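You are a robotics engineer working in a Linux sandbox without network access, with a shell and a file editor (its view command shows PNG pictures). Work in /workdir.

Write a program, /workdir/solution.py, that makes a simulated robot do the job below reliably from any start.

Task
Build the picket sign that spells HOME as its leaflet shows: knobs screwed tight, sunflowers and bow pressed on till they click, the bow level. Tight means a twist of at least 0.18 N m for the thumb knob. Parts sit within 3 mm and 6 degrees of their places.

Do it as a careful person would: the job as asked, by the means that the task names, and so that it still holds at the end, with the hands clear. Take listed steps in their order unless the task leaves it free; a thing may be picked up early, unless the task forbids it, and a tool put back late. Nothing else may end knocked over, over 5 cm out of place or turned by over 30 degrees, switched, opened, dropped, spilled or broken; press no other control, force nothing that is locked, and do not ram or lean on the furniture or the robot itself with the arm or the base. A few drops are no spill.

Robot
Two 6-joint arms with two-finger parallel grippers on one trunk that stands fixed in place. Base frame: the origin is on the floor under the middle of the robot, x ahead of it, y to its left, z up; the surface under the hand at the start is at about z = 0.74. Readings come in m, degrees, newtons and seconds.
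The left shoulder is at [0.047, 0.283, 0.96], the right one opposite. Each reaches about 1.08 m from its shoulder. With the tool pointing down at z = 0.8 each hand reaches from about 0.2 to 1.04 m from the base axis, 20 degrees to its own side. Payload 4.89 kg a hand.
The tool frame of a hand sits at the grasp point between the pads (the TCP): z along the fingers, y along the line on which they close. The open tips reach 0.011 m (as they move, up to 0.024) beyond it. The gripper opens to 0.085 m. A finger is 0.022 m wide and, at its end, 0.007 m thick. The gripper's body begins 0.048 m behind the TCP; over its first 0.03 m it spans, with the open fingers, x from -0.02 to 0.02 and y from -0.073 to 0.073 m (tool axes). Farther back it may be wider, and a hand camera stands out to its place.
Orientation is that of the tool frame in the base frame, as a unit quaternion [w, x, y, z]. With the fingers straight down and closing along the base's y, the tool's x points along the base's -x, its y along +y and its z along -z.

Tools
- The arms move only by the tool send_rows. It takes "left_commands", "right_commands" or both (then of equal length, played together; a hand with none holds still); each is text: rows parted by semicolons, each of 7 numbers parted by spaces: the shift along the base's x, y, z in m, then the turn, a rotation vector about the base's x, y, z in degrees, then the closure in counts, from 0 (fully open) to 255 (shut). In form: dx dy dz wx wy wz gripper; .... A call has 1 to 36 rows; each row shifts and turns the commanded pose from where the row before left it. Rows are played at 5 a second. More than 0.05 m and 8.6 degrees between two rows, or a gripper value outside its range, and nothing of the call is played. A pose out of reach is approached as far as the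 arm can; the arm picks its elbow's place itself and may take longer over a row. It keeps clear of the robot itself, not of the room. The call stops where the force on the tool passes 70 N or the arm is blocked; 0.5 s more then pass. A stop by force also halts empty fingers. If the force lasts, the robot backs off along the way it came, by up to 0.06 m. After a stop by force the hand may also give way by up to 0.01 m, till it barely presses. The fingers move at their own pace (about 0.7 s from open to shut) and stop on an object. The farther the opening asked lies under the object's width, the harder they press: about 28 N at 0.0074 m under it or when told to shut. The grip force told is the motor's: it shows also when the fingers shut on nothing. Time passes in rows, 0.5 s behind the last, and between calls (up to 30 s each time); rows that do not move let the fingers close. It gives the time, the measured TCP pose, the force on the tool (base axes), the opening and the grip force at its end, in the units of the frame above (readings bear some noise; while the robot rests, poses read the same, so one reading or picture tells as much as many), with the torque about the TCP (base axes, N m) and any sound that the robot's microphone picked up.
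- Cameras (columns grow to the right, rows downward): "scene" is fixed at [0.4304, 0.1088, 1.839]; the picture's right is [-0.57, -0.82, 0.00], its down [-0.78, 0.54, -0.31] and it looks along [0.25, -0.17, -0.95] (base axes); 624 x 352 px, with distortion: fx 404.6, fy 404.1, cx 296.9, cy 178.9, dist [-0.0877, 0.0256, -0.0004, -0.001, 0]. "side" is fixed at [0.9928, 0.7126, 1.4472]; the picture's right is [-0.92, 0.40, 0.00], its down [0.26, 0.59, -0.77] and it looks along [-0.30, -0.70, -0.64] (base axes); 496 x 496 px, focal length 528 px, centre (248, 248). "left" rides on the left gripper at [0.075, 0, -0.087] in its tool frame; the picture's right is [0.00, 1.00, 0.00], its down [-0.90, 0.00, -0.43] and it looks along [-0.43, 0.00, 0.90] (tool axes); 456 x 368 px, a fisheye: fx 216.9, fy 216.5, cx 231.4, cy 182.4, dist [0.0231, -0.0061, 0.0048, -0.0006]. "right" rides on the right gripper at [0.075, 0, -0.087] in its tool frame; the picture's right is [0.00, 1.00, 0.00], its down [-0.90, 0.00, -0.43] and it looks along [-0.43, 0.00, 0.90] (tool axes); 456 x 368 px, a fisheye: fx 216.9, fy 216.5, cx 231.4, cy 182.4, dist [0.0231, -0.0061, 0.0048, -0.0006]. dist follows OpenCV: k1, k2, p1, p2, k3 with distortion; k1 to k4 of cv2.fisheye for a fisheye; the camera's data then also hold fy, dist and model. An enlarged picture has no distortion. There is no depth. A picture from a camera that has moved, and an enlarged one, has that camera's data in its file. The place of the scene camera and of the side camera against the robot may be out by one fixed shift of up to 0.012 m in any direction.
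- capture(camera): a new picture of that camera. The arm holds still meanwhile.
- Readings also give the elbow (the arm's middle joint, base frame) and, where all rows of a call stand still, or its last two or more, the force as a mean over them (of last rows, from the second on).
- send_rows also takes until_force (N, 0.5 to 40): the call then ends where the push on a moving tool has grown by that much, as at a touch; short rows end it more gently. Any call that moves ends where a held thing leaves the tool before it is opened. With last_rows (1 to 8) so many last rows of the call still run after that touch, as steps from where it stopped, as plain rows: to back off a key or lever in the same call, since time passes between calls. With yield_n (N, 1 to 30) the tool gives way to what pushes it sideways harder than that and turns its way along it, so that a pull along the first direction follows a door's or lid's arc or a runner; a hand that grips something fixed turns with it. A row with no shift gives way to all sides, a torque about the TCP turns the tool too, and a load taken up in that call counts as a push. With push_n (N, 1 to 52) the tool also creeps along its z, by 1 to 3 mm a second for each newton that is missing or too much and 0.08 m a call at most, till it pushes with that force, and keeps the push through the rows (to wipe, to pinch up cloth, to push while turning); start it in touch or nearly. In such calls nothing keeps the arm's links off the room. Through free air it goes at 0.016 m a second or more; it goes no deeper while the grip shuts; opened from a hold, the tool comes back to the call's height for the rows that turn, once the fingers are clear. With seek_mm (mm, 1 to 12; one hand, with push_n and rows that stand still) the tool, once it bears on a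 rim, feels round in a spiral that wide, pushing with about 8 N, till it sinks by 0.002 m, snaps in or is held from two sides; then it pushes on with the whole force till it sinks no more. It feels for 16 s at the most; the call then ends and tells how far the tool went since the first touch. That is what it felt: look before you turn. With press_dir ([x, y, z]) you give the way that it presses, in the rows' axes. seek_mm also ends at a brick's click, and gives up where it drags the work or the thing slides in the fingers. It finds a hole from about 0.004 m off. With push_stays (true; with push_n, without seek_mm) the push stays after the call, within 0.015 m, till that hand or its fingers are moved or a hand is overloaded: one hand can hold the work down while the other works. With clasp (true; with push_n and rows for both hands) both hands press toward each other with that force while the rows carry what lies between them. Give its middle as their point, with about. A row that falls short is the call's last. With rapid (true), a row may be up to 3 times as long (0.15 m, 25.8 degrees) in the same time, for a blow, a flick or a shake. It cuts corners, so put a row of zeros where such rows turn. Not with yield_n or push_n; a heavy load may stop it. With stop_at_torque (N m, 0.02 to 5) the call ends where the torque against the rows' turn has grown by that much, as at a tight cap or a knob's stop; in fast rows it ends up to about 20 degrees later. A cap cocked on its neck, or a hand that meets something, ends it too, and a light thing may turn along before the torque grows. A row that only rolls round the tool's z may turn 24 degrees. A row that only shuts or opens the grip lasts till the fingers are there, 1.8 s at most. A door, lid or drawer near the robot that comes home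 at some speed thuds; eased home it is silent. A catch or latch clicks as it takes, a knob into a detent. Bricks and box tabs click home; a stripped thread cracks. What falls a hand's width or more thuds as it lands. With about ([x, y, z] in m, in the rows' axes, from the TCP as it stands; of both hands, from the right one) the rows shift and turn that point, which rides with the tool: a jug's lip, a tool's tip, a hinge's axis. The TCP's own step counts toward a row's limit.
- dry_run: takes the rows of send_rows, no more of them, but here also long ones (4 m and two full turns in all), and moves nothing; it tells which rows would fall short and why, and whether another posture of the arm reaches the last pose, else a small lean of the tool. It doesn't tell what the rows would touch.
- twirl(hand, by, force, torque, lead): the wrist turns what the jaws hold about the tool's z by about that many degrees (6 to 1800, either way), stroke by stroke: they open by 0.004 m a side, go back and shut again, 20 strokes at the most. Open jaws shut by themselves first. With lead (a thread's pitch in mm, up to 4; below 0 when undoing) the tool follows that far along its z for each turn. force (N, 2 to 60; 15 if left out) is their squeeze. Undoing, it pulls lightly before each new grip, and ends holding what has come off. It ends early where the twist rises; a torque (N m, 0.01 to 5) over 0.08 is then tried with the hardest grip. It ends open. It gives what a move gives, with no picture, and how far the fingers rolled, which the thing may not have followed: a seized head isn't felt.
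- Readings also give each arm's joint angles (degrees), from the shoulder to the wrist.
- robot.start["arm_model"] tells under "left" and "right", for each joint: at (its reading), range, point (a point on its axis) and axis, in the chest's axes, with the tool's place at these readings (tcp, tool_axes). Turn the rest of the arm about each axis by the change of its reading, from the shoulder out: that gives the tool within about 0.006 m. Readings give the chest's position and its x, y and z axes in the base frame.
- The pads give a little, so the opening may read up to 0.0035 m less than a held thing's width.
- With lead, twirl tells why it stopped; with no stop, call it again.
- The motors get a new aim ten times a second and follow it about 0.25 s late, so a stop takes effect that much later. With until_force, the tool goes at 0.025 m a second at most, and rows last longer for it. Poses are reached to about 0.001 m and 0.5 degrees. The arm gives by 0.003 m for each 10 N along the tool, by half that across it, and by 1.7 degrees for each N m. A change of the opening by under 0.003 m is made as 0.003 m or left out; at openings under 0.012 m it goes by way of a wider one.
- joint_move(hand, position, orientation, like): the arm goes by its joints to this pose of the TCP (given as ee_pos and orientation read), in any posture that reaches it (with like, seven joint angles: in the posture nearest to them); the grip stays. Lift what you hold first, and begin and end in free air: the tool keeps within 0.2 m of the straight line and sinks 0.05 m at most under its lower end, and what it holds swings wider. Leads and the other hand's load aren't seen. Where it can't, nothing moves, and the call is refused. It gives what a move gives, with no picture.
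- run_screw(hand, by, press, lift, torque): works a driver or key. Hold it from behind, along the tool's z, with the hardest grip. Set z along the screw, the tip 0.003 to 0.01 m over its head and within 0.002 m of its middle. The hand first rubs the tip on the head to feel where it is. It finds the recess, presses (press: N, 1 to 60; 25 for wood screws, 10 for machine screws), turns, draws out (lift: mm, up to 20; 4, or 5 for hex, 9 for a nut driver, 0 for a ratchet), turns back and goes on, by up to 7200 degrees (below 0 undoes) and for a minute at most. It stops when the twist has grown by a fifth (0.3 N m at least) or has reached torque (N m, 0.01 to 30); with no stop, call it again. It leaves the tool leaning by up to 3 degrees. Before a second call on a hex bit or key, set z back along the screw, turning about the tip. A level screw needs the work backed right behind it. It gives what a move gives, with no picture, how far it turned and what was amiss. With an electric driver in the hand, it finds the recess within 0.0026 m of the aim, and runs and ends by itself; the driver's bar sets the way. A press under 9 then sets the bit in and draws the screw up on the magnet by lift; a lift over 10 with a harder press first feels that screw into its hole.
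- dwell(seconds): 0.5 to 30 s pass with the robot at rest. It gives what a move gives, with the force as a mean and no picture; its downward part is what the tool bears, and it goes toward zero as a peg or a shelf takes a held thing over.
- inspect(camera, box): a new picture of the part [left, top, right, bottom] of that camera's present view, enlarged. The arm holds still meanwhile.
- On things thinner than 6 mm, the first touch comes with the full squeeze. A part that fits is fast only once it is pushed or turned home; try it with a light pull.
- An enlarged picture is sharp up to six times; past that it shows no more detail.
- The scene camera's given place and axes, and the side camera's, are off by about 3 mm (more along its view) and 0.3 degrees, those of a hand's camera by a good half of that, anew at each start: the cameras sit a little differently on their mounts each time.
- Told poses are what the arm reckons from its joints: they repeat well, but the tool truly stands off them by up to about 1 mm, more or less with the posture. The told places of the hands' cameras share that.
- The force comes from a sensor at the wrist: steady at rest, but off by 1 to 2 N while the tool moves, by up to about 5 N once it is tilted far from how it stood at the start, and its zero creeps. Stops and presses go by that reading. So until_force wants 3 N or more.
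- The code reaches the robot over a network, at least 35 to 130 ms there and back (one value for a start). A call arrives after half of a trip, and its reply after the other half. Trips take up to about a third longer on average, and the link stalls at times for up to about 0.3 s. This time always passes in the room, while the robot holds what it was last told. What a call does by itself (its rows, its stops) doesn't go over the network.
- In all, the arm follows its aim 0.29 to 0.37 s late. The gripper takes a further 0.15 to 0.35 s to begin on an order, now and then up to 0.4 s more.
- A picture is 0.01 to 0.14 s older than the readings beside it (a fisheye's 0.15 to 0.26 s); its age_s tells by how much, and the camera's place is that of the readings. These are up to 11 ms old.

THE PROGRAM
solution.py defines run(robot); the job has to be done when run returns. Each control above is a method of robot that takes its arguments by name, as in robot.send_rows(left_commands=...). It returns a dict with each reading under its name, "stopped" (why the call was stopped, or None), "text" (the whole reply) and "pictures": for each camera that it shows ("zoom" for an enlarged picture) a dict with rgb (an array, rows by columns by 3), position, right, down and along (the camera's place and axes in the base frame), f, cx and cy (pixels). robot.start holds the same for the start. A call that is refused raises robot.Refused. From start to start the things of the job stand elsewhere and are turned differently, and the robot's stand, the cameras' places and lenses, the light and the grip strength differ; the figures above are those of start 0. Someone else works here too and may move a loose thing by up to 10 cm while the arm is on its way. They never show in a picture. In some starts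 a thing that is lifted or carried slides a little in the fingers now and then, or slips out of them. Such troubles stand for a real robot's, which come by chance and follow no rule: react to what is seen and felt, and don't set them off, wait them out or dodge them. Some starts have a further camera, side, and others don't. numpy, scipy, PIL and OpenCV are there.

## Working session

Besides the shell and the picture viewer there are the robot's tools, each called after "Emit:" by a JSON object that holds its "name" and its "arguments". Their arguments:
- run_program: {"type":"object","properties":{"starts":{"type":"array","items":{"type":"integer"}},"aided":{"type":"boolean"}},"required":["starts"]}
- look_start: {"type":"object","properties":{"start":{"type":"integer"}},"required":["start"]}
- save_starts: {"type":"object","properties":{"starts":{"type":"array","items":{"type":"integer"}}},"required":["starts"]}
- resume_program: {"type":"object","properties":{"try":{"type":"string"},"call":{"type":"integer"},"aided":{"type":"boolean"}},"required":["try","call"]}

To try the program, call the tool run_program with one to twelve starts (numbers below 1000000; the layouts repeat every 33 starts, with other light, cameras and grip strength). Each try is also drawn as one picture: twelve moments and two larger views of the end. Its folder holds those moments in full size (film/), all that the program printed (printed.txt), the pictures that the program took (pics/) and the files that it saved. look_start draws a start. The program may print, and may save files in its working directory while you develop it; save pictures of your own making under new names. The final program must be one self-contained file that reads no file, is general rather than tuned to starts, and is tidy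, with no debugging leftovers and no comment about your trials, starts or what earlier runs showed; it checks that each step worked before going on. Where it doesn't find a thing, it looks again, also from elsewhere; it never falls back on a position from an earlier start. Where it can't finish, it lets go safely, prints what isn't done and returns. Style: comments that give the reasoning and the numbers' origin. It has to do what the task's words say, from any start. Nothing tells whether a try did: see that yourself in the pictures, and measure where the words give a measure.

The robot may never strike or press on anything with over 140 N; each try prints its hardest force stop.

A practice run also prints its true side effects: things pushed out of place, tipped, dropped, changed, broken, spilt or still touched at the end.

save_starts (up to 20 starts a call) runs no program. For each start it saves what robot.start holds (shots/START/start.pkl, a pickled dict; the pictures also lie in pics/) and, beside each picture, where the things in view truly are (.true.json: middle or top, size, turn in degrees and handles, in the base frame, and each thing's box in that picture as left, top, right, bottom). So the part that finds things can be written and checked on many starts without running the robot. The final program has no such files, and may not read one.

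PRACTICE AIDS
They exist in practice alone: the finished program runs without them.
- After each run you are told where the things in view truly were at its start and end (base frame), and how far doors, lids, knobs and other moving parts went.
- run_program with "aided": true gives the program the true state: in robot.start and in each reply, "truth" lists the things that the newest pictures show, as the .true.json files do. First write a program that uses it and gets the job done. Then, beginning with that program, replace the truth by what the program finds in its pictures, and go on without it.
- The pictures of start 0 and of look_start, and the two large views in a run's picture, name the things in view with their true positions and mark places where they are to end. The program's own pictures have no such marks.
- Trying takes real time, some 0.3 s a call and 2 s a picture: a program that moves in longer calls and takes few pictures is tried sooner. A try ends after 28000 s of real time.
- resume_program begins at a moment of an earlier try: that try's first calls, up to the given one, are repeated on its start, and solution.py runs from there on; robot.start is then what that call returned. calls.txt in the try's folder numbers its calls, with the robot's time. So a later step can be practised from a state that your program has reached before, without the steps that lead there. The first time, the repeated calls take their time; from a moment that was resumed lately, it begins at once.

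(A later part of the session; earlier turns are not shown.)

```bash
cd /workdir; cat src/10_geom.py src/20_models.py src/30_fit.py
```

```text
"""Build the HOME picket sign as its leaflet shows, with two arms and their hand cameras.

The hands first photograph the table and find the kit's parts by colour. Each part is then measured
by fitting a model of its outline to close-ups, taken, measured again in the jaws, and lowered onto
its pegs by feel. Knobs are turned till the twist rises; sunflowers and bow are pressed till they
click. A step counts as done only once the part has been seen in its place. A part that has slipped
or been moved is searched for and taken anew, and one that lies awkwardly is first laid down flat.

Poses are 4 x 4 matrices in the base frame. Lengths are in metres and angles in degrees, unless
a comment says millimetres.
"""

import collections
import functools
import itertools

import cv2
import numpy as np
from scipy.ndimage import gaussian_filter
from scipy.spatial import ConvexHull
from scipy.spatial.transform import Rotation

MM = 0.001
UP = np.array([0.0, 0.0, 1.0])
SIX_WAYS = np.vstack([np.eye(3), -np.eye(3)])


# ---------------------------------------------------------------- geometry

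def unit(v):
    return np.asarray(v, float) / np.linalg.norm(v)


def rot(vector):
    """Rotation matrix of a rotation vector in degrees."""
    return Rotation.from_rotvec(np.asarray(vector, float), degrees=True).as_matrix()


def rotvec(matrix):
    return Rotation.from_matrix(matrix).as_rotvec(degrees=True)


def rot_z(degrees):
    return rot([0, 0, degrees])


def swing(a, b):
    """Rotation vector (degrees) of the shortest turn from direction a to direction b."""
    axis = np.cross(a, b)
    sine = np.linalg.norm(axis)
    if sine < 1e-9:
        return np.zeros(3) if np.dot(a, b) > 0 else 180 * unit(np.cross(a, [0.6, 0.8, 0.1]))
    return axis / sine * np.degrees(np.arctan2(sine, np.dot(a, b)))


def angle(a, b):
    return float(np.linalg.norm(swing(a, b)))


def wrap(degrees, period=360):
    return (degrees + period / 2) % period - period / 2


def frame(place=(0, 0, 0), axes=None):
    """A pose as a 4 x 4 matrix."""
    pose = np.eye(4)
    pose[:3, 3] = place
    if axes is not None:
        pose[:3, :3] = axes
    return pose


def inverse(pose):
    return frame(-pose[:3, :3].T @ pose[:3, 3], pose[:3, :3].T)


def carry(pose, points):
    """Points of a pose's own frame, in the frame that the pose is given in."""
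    return np.asarray(points, float) @ pose[:3, :3].T + pose[:3, 3]


def grid(xs, ys, z):
    """A level lattice of points, with x along the rows and y along the columns."""
    return np.stack(np.broadcast_arrays(xs[:, None], ys[None], z), -1)


def shifted(pose, shift):
    return frame(pose[:3, 3] + shift, pose[:3, :3])


def heading(pose):
    return float(np.degrees(np.arctan2(pose[1, 0], pose[0, 0])))


def tilt(pose):
    return angle(pose[:3, 2], UP)


class Solid:
    """A convex body, given by its corners."""

    def __init__(self, corners):
        self.corners = np.asarray(corners, float)
        self.planes = np.unique(ConvexHull(self.corners).equations.round(7), axis=0)
        self.middle = self.corners.mean(0)
        self.radius = np.linalg.norm(self.corners - self.middle, axis=1).max()

    def crossed(self, eye, points, reach, margin):
        """Which sight lines eye + t (point - eye), 0 < t < reach, pass through the grown body."""
        slope = (points - eye) @ self.planes[:, :3].T
        start = self.planes[:, :3] @ eye + self.planes[:, 3] - margin
        cut = -start / np.where(np.abs(slope) < 1e-12, 1e-12, slope)
        enter = np.where(slope <= -1e-12, cut, 0).max(1)
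        leave = np.where(slope > -1e-12, cut, reach).min(1)
        return np.maximum(enter, 0) < np.minimum(leave, reach)

    def gap(self, points):
        """Distance of points from the body (a lower bound near corners; below 0 inside)."""
        return (points @ self.planes[:, :3].T + self.planes[:, 3]).max(1)


def ring(radius, z, x=0.0, y=0.0, count=28):
    """A level circle; like the three helpers below it takes millimetres and gives metres."""
    turn = np.arange(count) * 2 * np.pi / count
    return np.c_[x + radius * np.cos(turn), y + radius * np.sin(turn), np.full(count, z)] * MM


def outline(corners, z):
    return np.c_[np.asarray(corners, float), np.full(len(corners), z)] * MM


def prism(corners, bottom, top):
    return Solid(np.vstack([outline(corners, bottom), outline(corners, top)]))


def turned(profile, x=0.0, y=0.0, count=28):
    """A body of revolution from (radius, z) pairs."""
    return Solid(np.vstack([ring(radius, z, x, y, count) for radius, z in profile]))


def oblong(x0, x1, y0, y1):
    return [(x0, y0), (x1, y0), (x1, y1), (x0, y1)]


# ---------------------------------------------------------------- the kit
# Sizes are in mm, measured in close-up pictures of the parts. Each part's frame has its origin in
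# the middle of its underside, z out of the sign's face and x toward the sign's top (the ring).

BRIGHT, DARK = np.ones(3) / 3 ** 0.5, -np.ones(3) / 3 ** 0.5


class Layer:
    """Shapes of one colour: solids (their joint silhouette counts) or flat outlines.

    shade is the colour step from outside to inside, or None where it has to be learnt from the
    picture. reach gives the search widths (mm) at which the layer is of use: small details need a
    narrow search, and rough outlines would spoil one.
    """

    def __init__(self, shapes, shade=None, reach=(0, 99), weight=1.0, hidden_by=()):
        self.shapes, self.shade, self.reach = shapes, shade, np.array(reach) * MM
        self.weight, self.hidden_by = weight, hidden_by


class Model:
    """A part: its body, the layers by which it is seen, and the turn after which it repeats."""

    def __init__(self, solids, layers, period=360):
        self.solids, self.layers, self.period = solids, layers, period
        self.corners = np.vstack([solid.corners for solid in solids])
        self.middle = (self.corners.min(0) + self.corners.max(0)) / 2
        self.radius = np.linalg.norm(self.corners - self.middle, axis=1).max()
        spread, corners = np.random.default_rng(0), solids[0].corners
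        pairs = corners[spread.integers(len(corners), size=(400, 2))]
        share = spread.random((400, 1))
        points = pairs[:, 0] * share + pairs[:, 1] * (1 - share)
        self.inner = 0.9 * points + 0.1 * corners.mean(0)  # points spread through its main solid

    def at(self, pose):
        return [(solid, pose) for solid in self.solids]


ROUND = 0  # the period of a part that looks the same at every turn

# The back's origin lies on its face. The outer columns are threaded studs, the inner ones pegs.
ROWS = (-62.0, 62.0)
COLUMNS = (99.0, 33.0, -33.0, -99.0)
PEG_TOP = 26.0
PEGS = [turned([(2.95, 0), (2.95, PEG_TOP - 1.4), (1.9, PEG_TOP)], x, y, 16)
        for x in ROWS for y in COLUMNS]
PEG_ENDS = [ring(1.95, PEG_TOP, x, y, 16) for x in ROWS for y in COLUMNS]
PANEL = prism(oblong(-84.7, 84.7, -144.5, 144.5), -14, 0)
BACK = Model([PANEL] + PEGS, [Layer([PANEL], weight=0.5, hidden_by=PEGS), Layer(PEGS, reach=(0, 3)),
                              Layer(PEG_ENDS, reach=(0, 0.7))])
HANGER = ring(11.5, -7, 98)

PLANK = 9.0  # thickness of pickets and rails
BOSS_TOP = 16.0
PICKET_OUTLINE = [(-94.8, -25.9), (91.9, -25.9), (117.9, 0), (91.9, 25.9), (-94.8, 25.9)]
SLAT = prism(PICKET_OUTLINE, 0, PLANK)
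BOSS = prism(oblong(-7.8, 7.8, -7.8, 7.8), PLANK, BOSS_TOP - 0.6)
PICKET = Model([SLAT, BOSS], [Layer([SLAT], weight=0.5), Layer([BOSS], reach=(0, 2)),
                              Layer([ring(3.4, PLANK, x) for x in ROWS], DARK, (0, 3), 3)])

RAIL_OUTLINE = oblong(-12.9, 12.9, -134.9, 134.9)
BAR = prism(RAIL_OUTLINE, 0, PLANK)
RAIL = Model([BAR], [Layer([BAR], weight=0.5),
                     Layer([ring(3.4, PLANK, 0, y) for y in COLUMNS], DARK, (0, 3), 3)], 180)

KNOB_SOLIDS = [turned([(9, 3), (13.6, 5.1), (13.6, 15.9), (9.7, 17.9)]), turned([(9, 0), (9, 3)])]
KNOB = Model(KNOB_SOLIDS, [Layer(KNOB_SOLIDS)], ROUND)

# The petals' jagged rim only gives the sunflower's rough place; its dark heart gives the exact one.
PETALS = turned([(15.5, 13), (16.5, 17.6)])
HEART = turned([(8.45, 17), (5.9, 19.9), (2, 21)])
STALK = turned([(9.2, 0), (9.2, 12)])
SUNFLOWER = Model([turned([(9.2, 11), (18.5, 15), (17, 19)]), HEART, STALK], [
    Layer([PETALS], reach=(2, 99), weight=0.3),
    Layer([HEART], reach=(0, 4), hidden_by=[turned([(17, 12), (17, 15)])]),
    Layer([STALK], reach=(0, 2), hidden_by=[turned([(19, 11), (19, 19)])])], ROUND)

PLATE_OUTLINE = oblong(-27.85, 27.85, -24.85, 24.85)
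PLATE = prism(PLATE_OUTLINE, 0, 14)
LETTERS = {
    'H': [(21, 17), (21, 10), (3.5, 10), (3.5, -10), (21, -10), (21, -17), (-21, -17), (-21, -10),
          (-3.5, -10), (-3.5, 10), (-21, 10), (-21, 17)],
    'M': [(21, 17), (21, 10), (2.5, 0), (21, -10), (21, -17), (-21, -17), (-21, -10), (7, -10),
          (-11, 0), (7, 10), (-21, 10), (-21, 17)],
    'E': [(21, 17), (21, -14), (14, -14), (14, 10), (3.5, 10), (3.5, -9.5), (-3.5, -9.5),
          (-3.5, 10), (-14, 10), (-14, -14), (-21, -14), (-21, 17)],
}
POST_X, POST_SHOULDER, POST_TOP = 18.0, 25.7, 32.0
GARLAND = turned([(23, 14), (23, 20), (19, 24)], -1)
POST = [turned([(5.95, POST_SHOULDER - 0.8), (5.95, POST_SHOULDER)], POST_X),
        turned([(2.85, POST_SHOULDER), (2.85, 30.5), (2.1, POST_TOP)], POST_X, count=16)]
WREATH = Model([PLATE, GARLAND] + POST,
               [Layer([PLATE], hidden_by=[GARLAND] + POST), Layer(POST, reach=(0, 2), weight=2)])
GARLAND_ARC = ring(1, 0)[2:-1, :2] / MM  # from above it is a ring with a gap where the post stands
GARLAND_FACE = np.vstack([22 * GARLAND_ARC, 10 * GARLAND_ARC[::-1]]) - (1, 0)
BARE_PLAQUE = Model([PLATE], [Layer([PLATE])], 180)


def letter_plaque(letter):
    face = Layer([outline(LETTERS[letter], 16.2)], BRIGHT, (0, 2))
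    return Model([PLATE, prism(oblong(-21, 21, -17, 17), 14, 16)], [Layer([PLATE]), face],
                 180 if letter == 'H' else 360)


LOBE = [(2.8, 5), (7.4, 16.7), (7.3, 19.7), (5.9, 21.8), (3.6, 22.9)]
BOW_SOLIDS = [turned([(5.7, 0), (5.7, 11.7)])] + [
    prism([(flip * x, side * y) for x, y in LOBE for flip in (1, -1)], 0, 10.4) for side in (1, -1)]
BOW = Model(BOW_SOLIDS, [Layer(BOW_SOLIDS)], 180)

# The mouth of the hole under a knob, a sunflower or the bow, in a frame turned upside down.
BORE = Model([STALK], [Layer([ring(3.2, 0)], DARK)])

MODELS = {'back': BACK, 'white picket': PICKET, 'green picket': PICKET, 'rail': RAIL, 'knob': KNOB,
          'sunflower': SUNFLOWER, 'plaque': BARE_PLAQUE, 'wreath': WREATH, 'bow': BOW,
          **{letter: letter_plaque(letter) for letter in LETTERS}}


# ---------------------------------------------------------------- pictures and pose fitting

def tip_reach(opening):
    """How far the finger tips stand beyond the TCP: they swing on 57 mm links, from 11 mm when
    open to 24 mm when shut."""
    return 0.0241 - 0.057 + np.sqrt(0.057 ** 2 - (opening / 2 - 0.0062) ** 2)


def gripper_solids(opening):
    """Pads, finger links and body in the tool frame."""
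    y, tip = opening / 2 / MM, tip_reach(opening) / MM
    solids = [prism(oblong(-38, 38, -38, 38), -75, -130), prism(oblong(-20, 20, -38, 38), -48, -80)]
    for side in (1, -1):
        solids.append(prism(oblong(-11, 11, side * y, side * (y + 7)), tip - 38, tip))
        links = [(9, y + 7, tip - 5), (9, y + 14, tip - 8), (13, y + 2, tip - 38),
                 (14, y + 22, tip - 36), (14, y / 2 + 54, tip - 50), (20, y + 2, tip - 46),
                 (20, 8, -60), (20, 70, -65)]
        solids.append(Solid([np.array([s * a, side * b, c]) * MM
                             for a, b, c in links for s in (1, -1)]))
    return solids


class View:
    """A hand camera's picture with the camera's pose (x right, y down, z along).

    That pose is reckoned from the tool's, so that what is seen and where the hand goes agree.
    """

    def __init__(self, picture, tool, mount, opening):
        self.tool, self.camera = tool, tool @ mount
        self.focal = np.array([picture['f'], picture.get('fy', picture['f'])], float)
        self.centre = np.array([picture['cx'], picture['cy']], float) - 0.5  # told from the corner
        self.fisheye = picture['dist'] if picture.get('model') == 'fisheye' else None
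        self.rgb = np.asarray(picture['rgb'], np.float32)
        self.gripper = [(solid, self.tool) for solid in gripper_solids(opening)]
        self.blurred = {}

    @property
    def eye(self):
        return self.camera[:3, 3]

    def local(self, points):
        return (np.asarray(points, float) - self.eye) @ self.camera[:3, :3]

    def project(self, points):
        local = self.local(points)
        if self.fisheye is None:
            return self.centre + self.focal * local[..., :2] / np.maximum(local[..., 2:], 1e-3)
        off = np.linalg.norm(local[..., :2], axis=-1, keepdims=True) + 1e-12
        theta = np.arctan2(off, local[..., 2:])
        bent = theta * (1 + sum(k * theta ** (2 * i + 2) for i, k in enumerate(self.fisheye)))
        return self.centre + self.focal * local[..., :2] * bent / off

    def inside(self, pixels, border=2):
        size = np.array(self.rgb.shape[1::-1])
        return np.all((pixels > border) & (pixels < size - 1 - border), axis=-1)

    def colours(self, pixels, blur=0.7):
        """Colours at a 2-D array of pixel positions."""
        blur = max(0.7, round(blur * 2) / 2)
        if blur not in self.blurred:
            self.blurred[blur] = cv2.GaussianBlur(self.rgb, (0, 0), blur)
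        return cv2.remap(self.blurred[blur], pixels.astype(np.float32), None, cv2.INTER_LINEAR,
                         borderMode=cv2.BORDER_REPLICATE)

    def blocked(self, points, bodies, reach=0.995, margin=MM):
        """Which sight lines to the points meet one of the (solid, pose) bodies."""
        hit = np.zeros(len(points), bool)
        rays = points - self.eye
        rays /= np.linalg.norm(rays, axis=1, keepdims=True)
        for solid, pose in bodies:
            near = np.linalg.norm(np.cross(rays, carry(pose, solid.middle) - self.eye), axis=1)
            test = (near < solid.radius + 2 * abs(margin)) & ~hit
            if test.any():
                back = inverse(pose)
                hit[test] = solid.crossed(carry(back, self.eye), carry(back, points[test]),
                                          reach, margin)
        return hit


def along_loop(view, world, spacing):
    """Evenly spread points on a closed loop, with the loop's outward normals in the picture."""
    pixels = view.project(world)
    sides = np.roll(pixels, -1, 0) - pixels
    lengths = np.linalg.norm(sides, axis=1) + 1e-9
    ends = np.cumsum(lengths)
    count = int(np.clip(ends[-1] / spacing, 12, 160))
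    at = (np.arange(count) + 0.5) * ends[-1] / count
    side = np.searchsorted(ends, at)
    share = (1 - (ends[side] - at) / lengths[side])[:, None]
    points = world[side] * (1 - share) + np.roll(world, -1, 0)[side] * share
    sense = np.sign(np.sum(pixels[:, 0] * sides[:, 1] - pixels[:, 1] * sides[:, 0]))
    return points, sense * sides[side][:, ::-1] * [1, -1] / lengths[side, None]


def contour(view, layer, pose, others):
    """Visible points of a layer's outline, with their normals."""
    points, normals = [], []
    for shape in layer.shapes:
        if isinstance(shape, Solid):
            world = carry(pose, shape.corners)
            hull = cv2.convexHull(view.project(world).astype(np.float32), returnPoints=False)
            on, normal = along_loop(view, world[hull[:, 0]], 4)
            siblings = [(other, pose) for other in layer.shapes if other is not shape]
            free = ~view.blocked(on, siblings, 9, 0.2 * MM)
        else:
            on, normal = along_loop(view, carry(pose, shape), 4)
            free = np.full(len(on), (view.eye - on[0]) @ pose[:3, 2] > 0)
        points.append(on[free])
        normals.append(normal[free])
    points, normals = np.vstack(points), np.vstack(normals)
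    seen = view.inside(view.project(points), 4) & (view.local(points)[:, 2] > 0.02)
    seen &= ~view.blocked(points, view.gripper, 9 if layer.shade is None else 0.995)
    seen &= ~view.blocked(points, others)
    seen &= ~view.blocked(points, [(solid, pose) for solid in layer.hidden_by], 0.995, 0)
    return points[seen], normals[seen]


def belonging(colours, inner, outer):
    """For each colour, the chance that it is the part's and not the surroundings', judged by
    histograms of the colours just inside and just outside the present outline."""
    cells = np.minimum(np.sqrt(np.maximum(colours, 0)) * 1.5, 23).astype(int) @ [576, 24, 1]
    counts = []
    for chosen in (cells[:, inner], cells[:, outer]):
        count = np.bincount(chosen.ravel(), minlength=24 ** 3).reshape(24, 24, 24) / chosen.size
        counts.append(gaussian_filter(count, 0.6).ravel()[cells] + 1e-6)
    return counts[0] / (counts[0] + counts[1])


def find_edges(view, layer, points, normals, reach):
    """Search along each normal, up to reach metres, for the layer's edge.

    Returns the edges' offsets in metres and a weight that is 0 where there is no edge.
    """
    scale = view.focal[0] / view.local(points)[:, 2]
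    step = max(1.0, float(np.median(scale)) * reach / 10)
    span = int(np.ceil(max(2.0, np.median(scale) * reach / step)))
    offsets = np.arange(-span - 5, span + 6)
    pixels = view.project(points)[:, None] + normals[:, None] * (offsets * step)[:, None]
    colours = view.colours(pixels, 0.6 * step)
    change = (colours[:, 2:] - colours[:, :-2]) / 2
    floor = 25 + (colours[:, 2:] + colours[:, :-2]).mean(2) / 2
    if layer.shade is None:
        strength = np.linalg.norm(change, axis=2) / np.sqrt(floor * 150)
        own = belonging(colours, offsets < -0.3 * span - 1, offsets > 0.3 * span + 1)
        sums = np.cumsum(own, 1) / 4
        drop = 2 * sums[:, 4:-5] - sums[:, :-9] - sums[:, 9:] - own[:, 5:-4] / 4 + own[:, 9:] / 4
        fitting = np.clip(drop[:, :2 * span + 1], 0.03, 1)
    else:
        strength = np.maximum(0, -change @ layer.shade) / np.sqrt(floor * 150)
        fitting = 1.0
    before, here, after = (strength[:, 3 + i:4 + i + 2 * span] for i in range(3))
    nearness = np.exp(-0.5 * (offsets[5:-5] / span) ** 2)
    merit = np.sqrt(np.minimum(here, 0.25)) * fitting * nearness
    merit *= (here >= before) & (here > after) & (here > 0.012)
    rows, best = np.arange(len(points)), merit.argmax(1)
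    low, top, high = before[rows, best], here[rows, best], after[rows, best]
    between = 0.5 * (high - low) / np.maximum(2 * top - low - high, 1e-6)
    found = (best - span + np.clip(between, -0.5, 0.5)) * step / scale
    return found, np.minimum(merit[rows, best] / nearness[best] / 0.2, 1) * (merit[rows, best] > 0)


def edge_equations(view, model, pose, reach, others):
    """Per outline point: its place, the direction in which a shift of it is seen, the shift
    that would bring it on the edge, and that edge's weight."""
    found = [(np.zeros((0, 3)), np.zeros((0, 3)), np.zeros(0), np.zeros(0))]
    for layer in model.layers:
        if not layer.reach[0] <= reach <= layer.reach[1]:
            continue
        points, normals = contour(view, layer, pose, others)
        if len(points) < 4:
            continue
        offsets, weights = find_edges(view, layer, points, normals, reach)
        local = view.local(points)
        slant = -(normals * local[:, :2]).sum(1) / local[:, 2]
        directions = np.c_[normals, slant] @ view.camera[:3, :3].T
        found.append((points, directions, offsets, weights * layer.weight))
    return [np.concatenate(column) for column in zip(*found)]


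def robust(offsets, weights, reach):
    """Cauchy weights over the variance of one edge point (0.4 mm, as neighbours err alike)."""
    return weights / (1 + (offsets / (0.25 * reach)) ** 2) / max(0.4 * MM, 0.25 * reach) ** 2


class Fit:
    """A fitted pose; share is the part of the visible outline that lies on an edge."""

    def __init__(self, pose, share, count):
        self.pose, self.share, self.count = pose, share, count


def fit_pose(model, pose, views, reaches, spread, others=(), axes=None, riders=()):
    """Move a model till its outlines lie on the pictures' edges.

    reaches are the search widths of the rounds, in mm. spread says how far the pose may be
    expected to lie from this first guess: mm along, then degrees about, the given axes (the
    guess's own by default). others are bodies that may hide it; riders are further (model, pose,
    others) that move along with it.
    """
    anchor, members = pose, [(model, pose, others), *riders]
    axes = np.kron(np.eye(2), anchor[:3, :3] if axes is None else axes)
    sigma = np.r_[np.array(spread[:3]) * MM, np.radians(spread[3:])]
    prior = axes @ np.diag(sigma ** -2) @ axes.T
    for reach in np.array(reaches) * MM:
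        motion = pose @ inverse(anchor)
        parts = [edge_equations(view, shape, motion @ start, reach, hiding)
                 for view in views for shape, start, hiding in members]
        points, directions, offsets, weights = (np.concatenate(c) for c in zip(*parts))
        if len(points) < 8:  # a close-up may show only the details of a later round
            fit = Fit(pose, 0.0, 0)
            continue
        rows = np.c_[directions, np.cross(points - pose[:3, 3], directions)]
        away = np.r_[pose[:3, 3] - anchor[:3, 3],
                     np.radians(rotvec(pose[:3, :3] @ anchor[:3, :3].T))]
        step = np.zeros(6)
        for width in (2, 1, 1, 1):
            weighted = rows.T * robust(offsets - rows @ step, weights, reach * width)
            step = np.linalg.solve(weighted @ rows + prior, weighted @ offsets - prior @ away)
        pose = frame(pose[:3, 3] + step[:3], rot(np.degrees(step[3:])) @ pose[:3, :3])
        close = np.exp(-0.5 * ((offsets - rows @ step) / (0.45 * reach)) ** 2)
        fit = Fit(pose, float(np.mean(close * np.minimum(2 * weights, 1))), len(points))
    return fit


def fit_mount(model, pose, views, height):
    """How the camera truly sits in the tool frame, from views of one thing with the hand turned.

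    The told place errs by up to 3 mm and 0.3 degrees. That error turns with the hand while the
    thing stays, so both can be solved for together. Only its upright part hardly shows that way;
    the thing's known height settles it. Returns the mount and the thing's pose.
    """
    told, error = inverse(views[0].tool) @ views[0].camera, np.zeros(6)
    prior = np.diag(np.r_[1, 1, 0.1 * MM, 1, 1, 1, [3 * MM] * 3, [0.004] * 3] ** -2)
    for reach in np.array([6, 5, 4, 3, 2, 2, 1.5, 1, 1, 1]) * MM:
        parts = []
        for view in views:
            points, directions, offsets, weights = edge_equations(view, model, pose, reach, ())
            seen = directions @ view.camera[:3, :3]
            rows = np.c_[directions, np.cross(points - pose[:3, 3], directions),
                         -seen, -np.cross(view.local(points), seen)]
            parts.append((rows, offsets, weights))
        rows, offsets, weights = (np.concatenate(c) for c in zip(*parts))
        step = np.zeros(12)
        for width in (2, 1, 1, 1):
            weighted = rows.T * robust(offsets - rows @ step, weights, reach * width) / 10
            away = np.r_[0, 0, pose[2, 3] - height, 0, 0, 0, error]
            step = np.linalg.solve(weighted @ rows + prior, weighted @ offsets - prior @ away)
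        pose = frame(pose[:3, 3] + step[:3], rot(np.degrees(step[3:6])) @ pose[:3, :3])
        error += step[6:]
        mount = told @ frame(error[:3], rot(np.degrees(error[3:])))
        for view in views:
            view.camera = view.tool @ mount
    return mount, pose
```

```bash
cd /workdir; cat src/60_scene.py
```

```text
# ---------------------------------------------------------------- what lies where

WIDE = (12, 9, 6, 4, 3, 2, 2, 1.4, 1, 1)  # search widths (mm) from a rough guess
CLOSE = (3, 2, 1.4, 1, 1)  # and from a good one
FINE = (1.4, 1, 0.7, 0.5, 0.5)  # and in a close-up
FLAT = (15, 15, 6, 0.2, 0.2, 20)  # spreads of a part that lies flat
FREE = (15, 15, 15, 25, 25, 20)  # of one that leans on something
UPRIGHT = (8, 8, 1, 0.2, 0.2, 20)  # of a small one whose height is known
LEANING = (5, 5, 5, 15, 15, 15)  # of a small one whose lean is roughly known
STILL = (0.1,) * 6  # and of one whose pose is only to be tested

# Leans from which the search for a large part's pose starts, its spreads, and by how much it must
# fit better than the pose before. A rail's roll shows faintly: a false one gains up to 0.1.
LEANS = [([(10, 0, 0), (0, 10, 0)], FREE, 0.05)]
RAIL_LEANS = [([(10, 0, 0)], FREE[:4] + (0.5, 20), 0.05), ([(0, 25, 0)], FREE[:4] + (3, 20), 0.15)]
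LONG_AXES = {'white picket': [0], 'green picket': [0], 'rail': [1], 'plaque': [0, 1]}  # to roll on
# Turns from which the search for a small part's pose starts; knobs and sunflowers rest at about 50.
ROUND_TUMBLES = [rot(rot_z(turn)[0] * lean)
                 for lean, step in ((20, 90), (50, 45), (90, 45), (165, 90))
                 for turn in range(0, 360, step)]
BOW_TUMBLES = [rot([pitch, 0, 0]) @ rot([0, roll, 0])
               for pitch in (-15, 0, 15) for roll in range(-135, 181, 45)]


class Unfinished(Exception):
    """The job can't go on; the text says why."""


def coverage(view, part, others=()):
    """The share of the part's place in a picture that has the part's colours."""
    points = carry(part.pose, part.model.inner)
    pixels = view.project(points)
    seen = view.inside(pixels) & ~view.blocked(points, view.gripper + list(others))
    if np.count_nonzero(seen) < 20:
        return 0.0
    columns, rows = np.round(pixels[seen]).astype(int).T
    classes = colour_classes(view.paint[rows, columns])
    return float(np.any([classes[name] for name in FOOTPRINTS[part.kind][0]], 0).mean())


def bore_evidence(views, pose):
    """From -1 to 1: whether a hole shows under a small part, in the pictures that face its foot.

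    A hole has under a fifth of its rim's brightness; the bow's tartan keeps over half in green.
    """
    foot, votes = pose @ frame(axes=rot([180, 0, 0])), []
    for view in views:
        if angle(foot[:3, 2], view.eye - foot[:3, 3]) < 70:
            fit = fit_pose(BORE, foot, [view], (1.4, 1, 0.7), (1, 1) + STILL[2:])
            rings = carry(fit.pose, [ring(1.6, 0), ring(4.4, 0)])
            hole, rim = np.median(view.colours(view.project(rings))[..., 1], axis=1)
            note('        bore %.2f %.2f' % (fit.share, hole / rim), level=2)  #DEV
            votes += [1 if fit.share > 0.6 and hole < 0.45 * rim else -1] if fit.count else []
    return np.mean(votes) if votes else 0.0


def face_colours(views, pose, height, half=24):
    """A plaque's face as the pictures show it, at a millimetre a cell."""
    steps = np.arange(-half, half + 1)
    points = carry(pose, grid(steps, steps, height) * MM)
    return np.mean([cv2.remap(view.paint, view.project(points).astype(np.float32), None,
                              cv2.INTER_LINEAR) for view in views], 0)


def read_plaque(views, pose):
    """Which plaque this is and which way is up: the name and the pose turned to match."""
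    if np.mean(colour_classes(face_colours(views, pose, 14, 22))['black']) > 0.9:  # its back
        return 'plaque', pose @ frame(14 * MM * UP, rot([180, 0, 0]))
    turns = [pose @ frame(axes=rot_z(turn)) for turn in (0, 90, 180, 270)]
    leafy = colour_classes(face_colours(views, pose, 22))
    if np.mean(leafy['leaf'] | leafy['green']) > 0.25:
        # The post is bare wood, redder by about 0.4 than the leaves at the other three places.
        spot = frame((POST_X * MM, 0, 0))
        redness = [face_colours(views, turned @ spot, POST_SHOULDER, 4)[..., 0].mean()
                   for turned in turns]
        note('      wreath', np.array(redness))  #DEV
        second, best = np.argsort(redness)[-2:]
        return 'wreath' if redness[best] > redness[second] + 0.1 else 'plaque', turns[best]
    scores = {}
    for letter, corners in LETTERS.items():
        stencil = np.zeros((43, 43), np.float32)
        cv2.fillPoly(stencil, [np.round((np.array(corners)[:, ::-1] + 21) * 2).astype(np.int32)], 1,
                     shift=1)
        for index, turned in enumerate(turns):
            face = face_colours(views, turned, 16)[..., 2]
            scores[letter, index] = cv2.matchTemplate(face, stencil, cv2.TM_CCOEFF_NORMED).max()
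    letter, index = max(scores, key=scores.get)
    note('      letters', {l: round(float(max(v for k, v in scores.items() if k[0] == l)), 2) for l in LETTERS})  #DEV
    return (letter, turns[index]) if scores[letter, index] > 0.5 else ('plaque', pose)


class Scene:
    """The robot's picture of the table, and the looking and travelling that keep it true."""

    def __init__(self, robot):
        self.robot = robot
        self.arms = [Arm(robot, 'left'), Arm(robot, 'right')]
        self.room, self.back = None, None
        self.loose, self.mounted = [], []
        self.beds = []  # the kind and the pose of each part as it was first seen

    def parts_but(self, part):
        """All the other parts, those of the sign first."""
        return [other for other in [self.back] + self.mounted + self.loose if other is not part]

    def others(self, part):
        """The bodies of everything but this part."""
        return [body for other in self.parts_but(part) for body in other.bodies]

    # ---- getting about

    @staticmethod
    def berth(arm):
        """Where an arm waits: drawn back, and as far to its side as the room allows."""
        return arm.nearest(frame([0.42, 0.52 * arm.sense, 1.02], DOWN))

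    def park(self, arm):
        if np.linalg.norm((arm.pose - self.berth(arm))[:3, 3]) > 0.02:
            self.go(arm, self.berth(arm))

    @staticmethod
    def extent(arm, pose):
        """Points on the hand and on what it holds, with the tool at a pose."""
        held = [carry(pose @ arm.load.hold, arm.load.part.model.corners)] if arm.load else []
        return np.vstack([hand_at(pose, arm.opening)] + held)

    def off_leaflet(self, arm, pose):
        return clearance(self.extent(arm, pose), self.room.leaflet if self.room else [])

    def standoff(self, arm, pose, margin=0.02):
        """A pose to look from: this one, drawn back till it is in reach and off the leaflet."""
        pose = arm.nearest(pose)
        for _ in range(40):
            if self.off_leaflet(arm, pose) > margin:
                break
            pose = arm.nearest(shifted(pose, -0.01 * self.room.leaflet[0][1][:3, 0]))
        return pose

    def go(self, arm, goal):
        """Up, across and down; round the leaflet's front if it is near.

        A part is carried low and slowly, 25 mm over the tallest thing, so that a fall does little.
        """
        held = arm.load and arm.load.part
        tops = [part.corners[:, 2].max() for part in self.loose + self.mounted if part is not held]
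        tallest = max([FACE_Z + PEG_TOP * MM] + tops)
        hanging = max(pose[2, 3] - self.extent(arm, pose)[:, 2].min()
                      for pose in arm.path(arm.pose, goal, 1)[::3] + [goal])
        height = tallest + hanging + (0.025 if held else 0.04)
        start, end = (arm.nearest(shifted(pose, UP * max(0, height - pose[2, 3])))
                      for pose in (arm.pose, goal))
        route = [start, end]
        if min(self.off_leaflet(arm, pose) for pose in arm.path(start, end, 0.02)) < 0.012:
            foot = self.room.leaflet[0][1]
            # 0.13 m in front of the foot, the hand and its camera can spin freely.
            route[1:1] = [arm.nearest(shifted(pose, -foot[:3, 0] * max(
                0, carry(inverse(foot), pose[:3, 3])[0] + 0.13))) for pose in (start, end)]
        stopped = arm.move(*route, goal, step=0.03 if arm.load else 0.045)
        if LEFT_THE_TOOL in stopped:  # late news of a part that is already known to be gone
            self.go(arm, goal)
        elif stopped:
            raise Unfinished(f'the {arm.side} arm met something on its way')

    def other(self, arm):
        return self.arms[arm is self.arms[0]]

    def travel(self, arm, goal):
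        """Bring one arm to a pose, with the other one out of its way."""
        self.park(self.other(arm))
        self.go(arm, goal)

    def arm_for(self, part):
        return self.arms[int(part.middle[1] < self.back.pose[1, 3])]

    # ---- finding the parts

    def sweep(self, x, spin):
        """Whole pictures from along the table, each arm taking its half."""
        views = []
        for arm in self.arms:
            own = []
            for out in np.array([0.08, 0.27, 0.46]) * arm.sense - 0.04:
                self.travel(arm, arm.nearest(frame([x, out, 1.03], rot_z(spin * arm.sense) @ DOWN)))
                own.append(arm.picture())
                if self.room is None:
                    arm.bound = max(arm.bound, Room(own).bound(arm.sense))
            views += own
        return views

    def survey(self):
        """Find the fixed things and all parts that aren't mounted yet."""
        views = []
        for attempt in range(3):
            # First from over the middle; then from the near edge, where the floor is no backdrop.
            near = self.room.table[:, 0].min() if self.room else 0.45
            views += self.sweep(*[(0.72, 90), (near + 0.05, 0), (near + 0.2, 0)][attempt])
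            if self.room is None:
                room = Room(views)
                if room.board is None or (not room.leaflet and attempt < 2):
                    continue
                self.room = room
                for arm in self.arms:
                    arm.bound = room.bound(arm.sense)
            missing = self.take_stock(views)
            if not missing:
                return
        if self.back is None:
            raise Unfinished("the sign's back wasn't found")
        # What isn't on the table may have fallen onto the sign.
        for arm, kind in itertools.product(self.arms, missing):
            part = Part(kind, shifted(self.back.pose, [0, 0.07 * arm.sense, 0]))
            if (sum(other.kind == kind for other in self.loose + self.mounted) < KIT[kind]
                    and self.refind(part, self.overlook(arm, part))):
                self.loose.append(part)

    def take_stock(self, views):
        """List the loose parts; returns the kinds of which some are missing."""
        plan = Plan(views, self.room.table.min(0), self.room.table.max(0), 0.002, room=self.room)
        known = self.mounted + [self.back] if self.back else []
        for part in known:
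            plan.open &= ~plan.area(part.surround(0.004))
        self.loose, missing = [], []
        for kind, count in KIT.items():
            count -= sum(part.kind == kind for part in known)
            matches = plan.search(FOOTPRINTS[kind], count) if count else []
            if len(matches) < count:
                missing.append(kind)
            note('  stock', kind, [(round(float(s), 2), (p[:2] * 1000).round().tolist(), float(h)) for s, p, h in matches])  #DEV
            for _, place, turn in matches:
                part = Part(kind, frame(place - UP * TOPS[kind] * MM, rot_z(turn)))
                if kind == 'back':
                    self.back = part
                else:
                    self.loose.append(part)
        return missing

    # ---- keeping track of the sign

    def calibrate(self, arm):
        """Fit the camera's mount and the back's pose to views from all round the back."""
        for _ in range(3):
            views = []
            bearing = arm.posture(frame(self.back.middle, DOWN)).bearing
            for spin, pitch in ((0, 0), (75, 0), (150, 0), (0, 20), (-75, 0), (-150, 0)):
                axes = rot_z(spin + bearing) @ rot([0, pitch, 0]) @ DOWN
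                pose = frame(self.back.middle - 0.13 * axes[:, 2], axes)
                self.travel(arm, self.standoff(arm, pose))
                views.append(arm.picture(self.back.surround(0.01)))
            pose = fit_pose(BACK, self.back.pose, views, WIDE[:5], FLAT).pose
            mount, pose = fit_mount(BACK, pose, views, FACE_Z)
            shares = [fit_pose(BACK, pose, [view], (1,), STILL).share for view in views]
            note('calibrated', arm.side, mount[:3, 3] * 1000, rotvec(mount[:3, :3]), show(pose), np.array(shares))  #DEV
            if min(shares) > 0.4 * max(shares) > 0.12:  # it lay still for all of them
                break
            self.find_sign(arm)
        else:
            raise Unfinished("the sign's back couldn't be measured")
        # The brass hanger marks the sign's top: it is yellower than the board on the other side.
        ends = alike(pose, BARE_PLAQUE)
        blues = [np.mean([view.paint[tuple(np.round(pixel[::-1]).astype(int))][1] for view in views
                          for pixel in view.project(carry(end, HANGER)) if view.inside(pixel)])
                 for end in ends]
        note('    hanger', np.array(blues))  #DEV
        arm.mount, self.back.pose = mount, ends[int(np.argmin(blues))]

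    def move_sign(self, pose):
        self.back.pose = frame(np.r_[pose[:2, 3], FACE_Z], rot_z(heading(pose)))
        for part in self.mounted:
            part.pose = self.back.pose @ part.seat

    def fit_sign(self, views, guess):
        self.move_sign(guess)
        riders = [(part.model, part.pose, self.others(part))
                  for part in self.mounted if part.model in (PICKET, RAIL)]
        return fit_pose(BACK, guess, views, (3, 2, 2, 1.4, 1.4), (3, 3, 0.1, 0.02, 0.02, 1.5),
                        self.others(self.back), riders=riders)

    def search_sign(self, views, near):
        """The best fit round some poses. A wide search would take a shadow's edge for the back's,
        so several narrow ones are made."""
        steps = itertools.product((-5, 0, 5), (-5, 0, 5), (-2.5, 0, 2.5))
        fit = max((self.fit_sign(views, pose @ frame((x * MM, y * MM, 0), rot_z(turn)))
                   for (x, y, turn), pose in itertools.product(steps, near)),
                  key=lambda fit: fit.share)
        note('    sign search', (fit.pose - near[0])[:3, 3] * 1000, 'turn %.2f' % (heading(fit.pose) - heading(near[0])), 'share %.2f' % fit.share, fit.count)  #DEV
        return fit

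    def follow_sign(self, views):
        """Keep track of the sign, which slides a little as it is worked on; False if it is gone."""
        before = self.back.pose
        fit = self.fit_sign(views, before)
        note('    sign', [v.number for v in views], (fit.pose - before)[:3, 3] * 1000, 'turn %.2f' % (heading(fit.pose) - heading(before)), 'share %.2f' % fit.share, fit.count)  #DEV
        if fit.share < 0.38:
            fit = self.search_sign(views, [before])
        self.move_sign(fit.pose if fit.share > 0.3 else before)
        return fit.share > 0.3

    def find_sign(self, arm):
        """Search for the sign from three sides, as someone may have moved it by up to 0.1 m."""
        views, before = [], self.back.pose
        for offset in ([0, 0.12, 0.22], [0.1, 0, 0.22], [0, -0.12, 0.22]):
            self.travel(arm, self.standoff(arm, frame(before[:3, 3] + offset, DOWN)))
            views.append(arm.picture())
        plan = Plan(views, before[:2, 3] - 0.28, before[:2, 3] + 0.28, 0.002, room=self.room)
        for part in self.loose:
            if not (arm.load and arm.load.part is part):
                plan.open &= ~plan.area(part.corners, 0.003)
        corners = np.vstack([part.corners for part in [self.back] + self.mounted])
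        corners = carry(inverse(before), corners)[:, :2] / MM
        footprint = (SIGN_COLOURS, [corners[ConvexHull(corners).vertices]],
                     heading(before) + np.arange(-90, 90, 2), 0.3)
        found = [frame(place, rot_z(turn)) for _, place, turn in plan.search(footprint, 1)]
        note('    FIND SIGN', [show(pose) for pose in found])  #DEV
        fit = self.search_sign(views, found + [before])
        self.move_sign(fit.pose if fit.share > 0.2 else before)
        if fit.share <= 0.2:
            raise Unfinished("the sign isn't to be seen")

    # ---- measuring a loose part

    def overlook(self, arm, part, spin=0):
        """A whole picture from over a part, with the fingers spread out of the way."""
        arm.aim_jaws(FULL_OPENING)
        self.travel(arm, self.standoff(arm, frame(part.middle + 0.16 * UP, rot_z(spin) @ DOWN)))
        return arm.picture()

    def refind(self, part, view):
        """Search a wide picture for a part, which someone may have moved by up to 0.1 m. Returns
        the match's score, or 0."""
        half = 0.115 + part.model.radius
        patch = [view], part.middle[:2] - half, part.middle[:2] + half, 0.0015
        sign, known = [self.back] + self.mounted, self.parts_but(part)
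        plan = Plan(*patch, FACE_Z, self.room)
        plan.explain(known, view.eye)
        matches = [match + (part.kind,) for match in plan.search(FOOTPRINTS[part.kind], 1)]
        if part.kind == 'plaque':  # on the sign its black plate is lost among the shadows
            plan = Plan(*patch, FACE_Z + 0.03, self.room)
            plan.open &= plan.area(np.vstack([other.corners for other in sign]))
            for other in known:
                if other.kind == 'plaque':
                    plan.open &= ~plan.area(other.corners, -0.008)
            matches += plan.faces()
        note('    refind', [(round(float(s), 2), ((p - part.middle)[:2] * 1000).round().tolist(), float(h), n) for s, p, h, n in sorted(matches, key=lambda m: -m[0])[:2]])  #DEV
        if not matches:
            return 0.0
        score, place, turn, part.name = max(matches, key=lambda match: match[0])
        place += (place - view.eye) * (FACE_Z - place[2]) / (place - view.eye)[2]
        part.pose = frame(place - UP * TOPS[part.kind] * MM, rot_z(turn))
        return score

    def locate(self, part, arm, spin=0):
        """Measure a loose part from three sides; gives the pictures, or None if it is gone."""
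        wide, before = self.overlook(arm, part, spin), Part(part.kind, part.pose, part.name)
        match, small, fit = self.refind(part, wide), part.kind in TUMBLING, None
        if small and not match:
            return None
        views, height = [wide], max(0.1, part.model.radius)
        margin = 0.05 if not match else 0.025 if self.on_sign(part) else 0.012
        for offset in ([-0.04, 0.06 * arm.sense, height], [0.04, -0.06 * arm.sense, height]):
            pose = frame(part.middle + rot_z(spin) @ offset, rot_z(spin) @ DOWN)
            self.travel(arm, self.standoff(arm, pose))
            views.append(arm.picture(part.surround(margin)))
        if match:
            fit = self.tumbled_pose(part, views) if small else self.lying_pose(part, views)
            part.pose = fit.pose
        # A large part's footprint scores about 0.85 where it lies flat, under 0.7 on its edge.
        doubtful = not small and match < 0.72 and (not fit or self.judge(part)(fit) < 0.5)
        found = doubtful and self.try_edges(part, views, fit, before) or match
        there = found and all(self.shows(view, part) for view in views[1:])
        note('  located', part.name, show(part.pose), 'share %.2f' % fit_pose(part.model, part.pose, views, (1,), STILL, self.others(part)).share, 'views', views[0].number, '' if there else 'NOT THERE')  #DEV
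        return views if there else None

    def lying_pose(self, part, views):
        """The pose of a picket, a rail or a plaque, which is read on the way."""
        fit = self.best_pose(part, views, self.first_guesses(part, views[0]))
        if part.kind == 'plaque':
            part.name, part.pose = read_plaque(views[1:], fit.pose)
            fit = self.best_pose(part, views, [part.pose])
        return fit

    def try_edges(self, part, views, lying, before):
        """Whether a large part on its edge suits the pictures better than its lying fit does.

        A plaque can't be read then, so it keeps the name that it had before. If it was put down on
        its edge, that pose is favoured, since its two faces are hard to tell apart from above.
        """
        volume, others = Volume(views, part, self.parts_but(part)), self.others(part)

        def rating(fit):
            return self.judge(part)(fit) + 0.6 * volume.score(fit.pose)

        options = [(max(0.3, rating(lying) + 0.1 if lying else 0), part.name, part.pose)]
        part.name = before.name
        turns = [rot_z(spin) @ rot(roll * axis) for axis in np.eye(3)[LONG_AXES[part.kind]]
                 for spin in range(0, 360, 10 if part.kind == 'plaque' else 3)
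                 for roll in (-90, -65, 65, 90)]
        starts = sorted((volume.best_place(part.model, turn) for turn in turns), key=volume.score)
        for start in starts[-24:] + [before.pose]:
            fit = fit_pose(part.model, start, views, WIDE[1:], (8, 8, 8, 12, 12, 12), others)
            if STEEP < tilt(fit.pose) < (100 if part.kind == 'rail' else 180):  # its faces are alike
                options.append((rating(fit) + 0.1 * (start is before.pose), part.name, fit.pose))
        best = max(options, key=lambda option: option[0])
        note('    EDGE? bar %.2f' % options[0][0], ['%.2f %s' % (o[0], show(o[2])) for o in sorted(options[1:], key=lambda o: -o[0])[:2]])  #DEV
        _, part.name, part.pose = best
        return best is not options[0]

    def on_sign(self, part):
        return within(carry(self.back.pose, PANEL.corners)[:, :2], part.corners).any()

    def first_guesses(self, part, view):
        """Poses that fit the colour match, which knows neither the height nor a plaque's way up."""
        ray = (view.eye - part.middle) / (view.eye - part.middle)[2]
        heights = (0, 0.014, 0.028, 0.042) if self.on_sign(part) else (0,)
        turns = (0, 90) if part.kind == 'plaque' else (0,)
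        return [shifted(part.pose, ray * height) @ frame(axes=rot_z(turn))
                for height in heights for turn in turns]

    def shows(self, view, part):
        """Whether the part's colours and edges are where it is believed to be."""
        others = self.others(part)
        covered = coverage(view, part, others)
        share = fit_pose(part.model, part.pose, [view], (1.4,), STILL, others).share
        note('      shows', view.number, 'covered %.2f share %.2f' % (covered, share))  #DEV
        return covered > 0.15 and share > 0.22

    def judge(self, part):
        """A function that rates fits of this part. A pose inside something else hides its own
        outline, so few points make a poor fit, and so does sinking in."""
        model, others = part.model, self.others(part)

        def merit(fit):
            corners = carry(fit.pose, model.corners)
            sunk = -min(self.room.over_ground(corners), clearance(corners, others) + 2 * MM) / MM
            return fit.share * min(1.0, fit.count / 120) - 0.03 * max(0.0, sunk - 1.5)

        return merit

    def best_pose(self, part, views, guesses):
        """The part's pose: flat, unless a leaning one fits clearly better."""
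        model, others, merit = part.model, self.others(part), self.judge(part)
        middle = frame(model.middle)

        def flat_from(guess, reaches):
            up = np.copysign(UP, guess[2, 2])
            level = frame(guess[:3, 3], rot(swing(guess[:3, 2], up)) @ guess[:3, :3])
            return fit_pose(model, level, views, reaches, FLAT, others)

        best = max((flat_from(guess, WIDE) for guess in guesses), key=merit)
        if merit(best) < 0.66:  # the wide search may have taken a shadow's edge for the part's
            beside = [flat_from(shifted(best.pose, step), WIDE[3:]) for step in ring(7, 0, count=8)]
            note('      beside %.2f %.2f' % (merit(best), max(map(merit, beside))))  #DEV
            best = max([best] + beside, key=lambda fit: merit(fit) + 0.1 * (fit is best))
        for leans, spread, lead in RAIL_LEANS if part.kind == 'rail' else LEANS:
            starts = [best.pose @ middle @ frame(axes=rot(sense * np.array(lean))) @ inverse(middle)
                      for lean in leans for sense in (1, -1)]
            free = max((fit_pose(model, start, views, WIDE, spread, others)
                        for start in guesses + starts), key=merit)
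            best = max(best, flat_from(free.pose, WIDE[3:]), key=merit)
            note('      flat %.2f' % merit(best), show(best.pose), 'free %.2f' % merit(free), show(free.pose))  #DEV
            if tilt(free.pose) > 1.5 and merit(free) > merit(best) + lead:
                best = free
        return best

    def resting_poses(self, part, view, turns):
        """Poses that fit a small part's colour match, turned so and resting on what is below."""
        model, ray = part.model, (view.eye - part.middle) / (view.eye - part.middle)[2]
        grounds = self.room.heights_near(part.middle)
        if self.on_sign(part):
            grounds += [FACE_Z + layers * PLANK * MM for layers in range(5)]
        for ground, turn in itertools.product(grounds, turns):
            axes = part.pose[:3, :3] @ turn
            rise = ground - ((model.corners - model.middle) @ axes[2]).min() - part.middle[2]
            yield frame(part.middle + ray * rise, axes) @ frame(-model.middle)

    def tumbled_pose(self, part, views):
        """The pose of a small part, which may lie any way up.

        Its shadow is as large as itself, so the searches are narrow ones, from many starts.
        """
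        model, others, merit = part.model, self.others(part), self.judge(part)

        def best_from(shifts):
            def starts(turns):
                return [shifted(pose, shift) for shift in shifts
                        for pose in self.resting_poses(part, views[0], turns)]

            upright = max((fit_pose(model, pose, views, WIDE[2:], UPRIGHT, others)
                           for pose in starts([np.eye(3)])), key=merit)
            fits = [fit_pose(model, pose, views, (6, 4, 3, 2, 2), LEANING, others)
                    for pose in starts(ROUND_TUMBLES if model.period == ROUND else BOW_TUMBLES)]
            # Upside down, a knob or the bow has much the same outline: only the hole tells.
            over = frame(model.middle, rot([0, 180, 0])) @ frame(-model.middle)
            poses = [fit.pose for fit in sorted(fits, key=merit)[-4:]]
            fits = [upright] + [fit_pose(model, pose, views, CLOSE, LEANING, others)
                                for pose in poses + [poses[-1] @ over, upright.pose @ over]]
            note('      poses', ['%.2f@%.0f' % (merit(f) + 0.2 * bore_evidence(views[1:], f.pose) + 0.05 * (f is upright), tilt(f.pose)) for f in fits])  #DEV
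            return max(fits, key=lambda fit: merit(fit) + 0.05 * (fit is upright)
                       + 0.2 * bore_evidence(views[1:], fit.pose))

        best = best_from([np.zeros(3)])
        if merit(best) < 0.66:  # the colour match may have been centred on one end of the part
            best = best_from([np.zeros(3), *ring(9, 0, count=6)])
        return best
```

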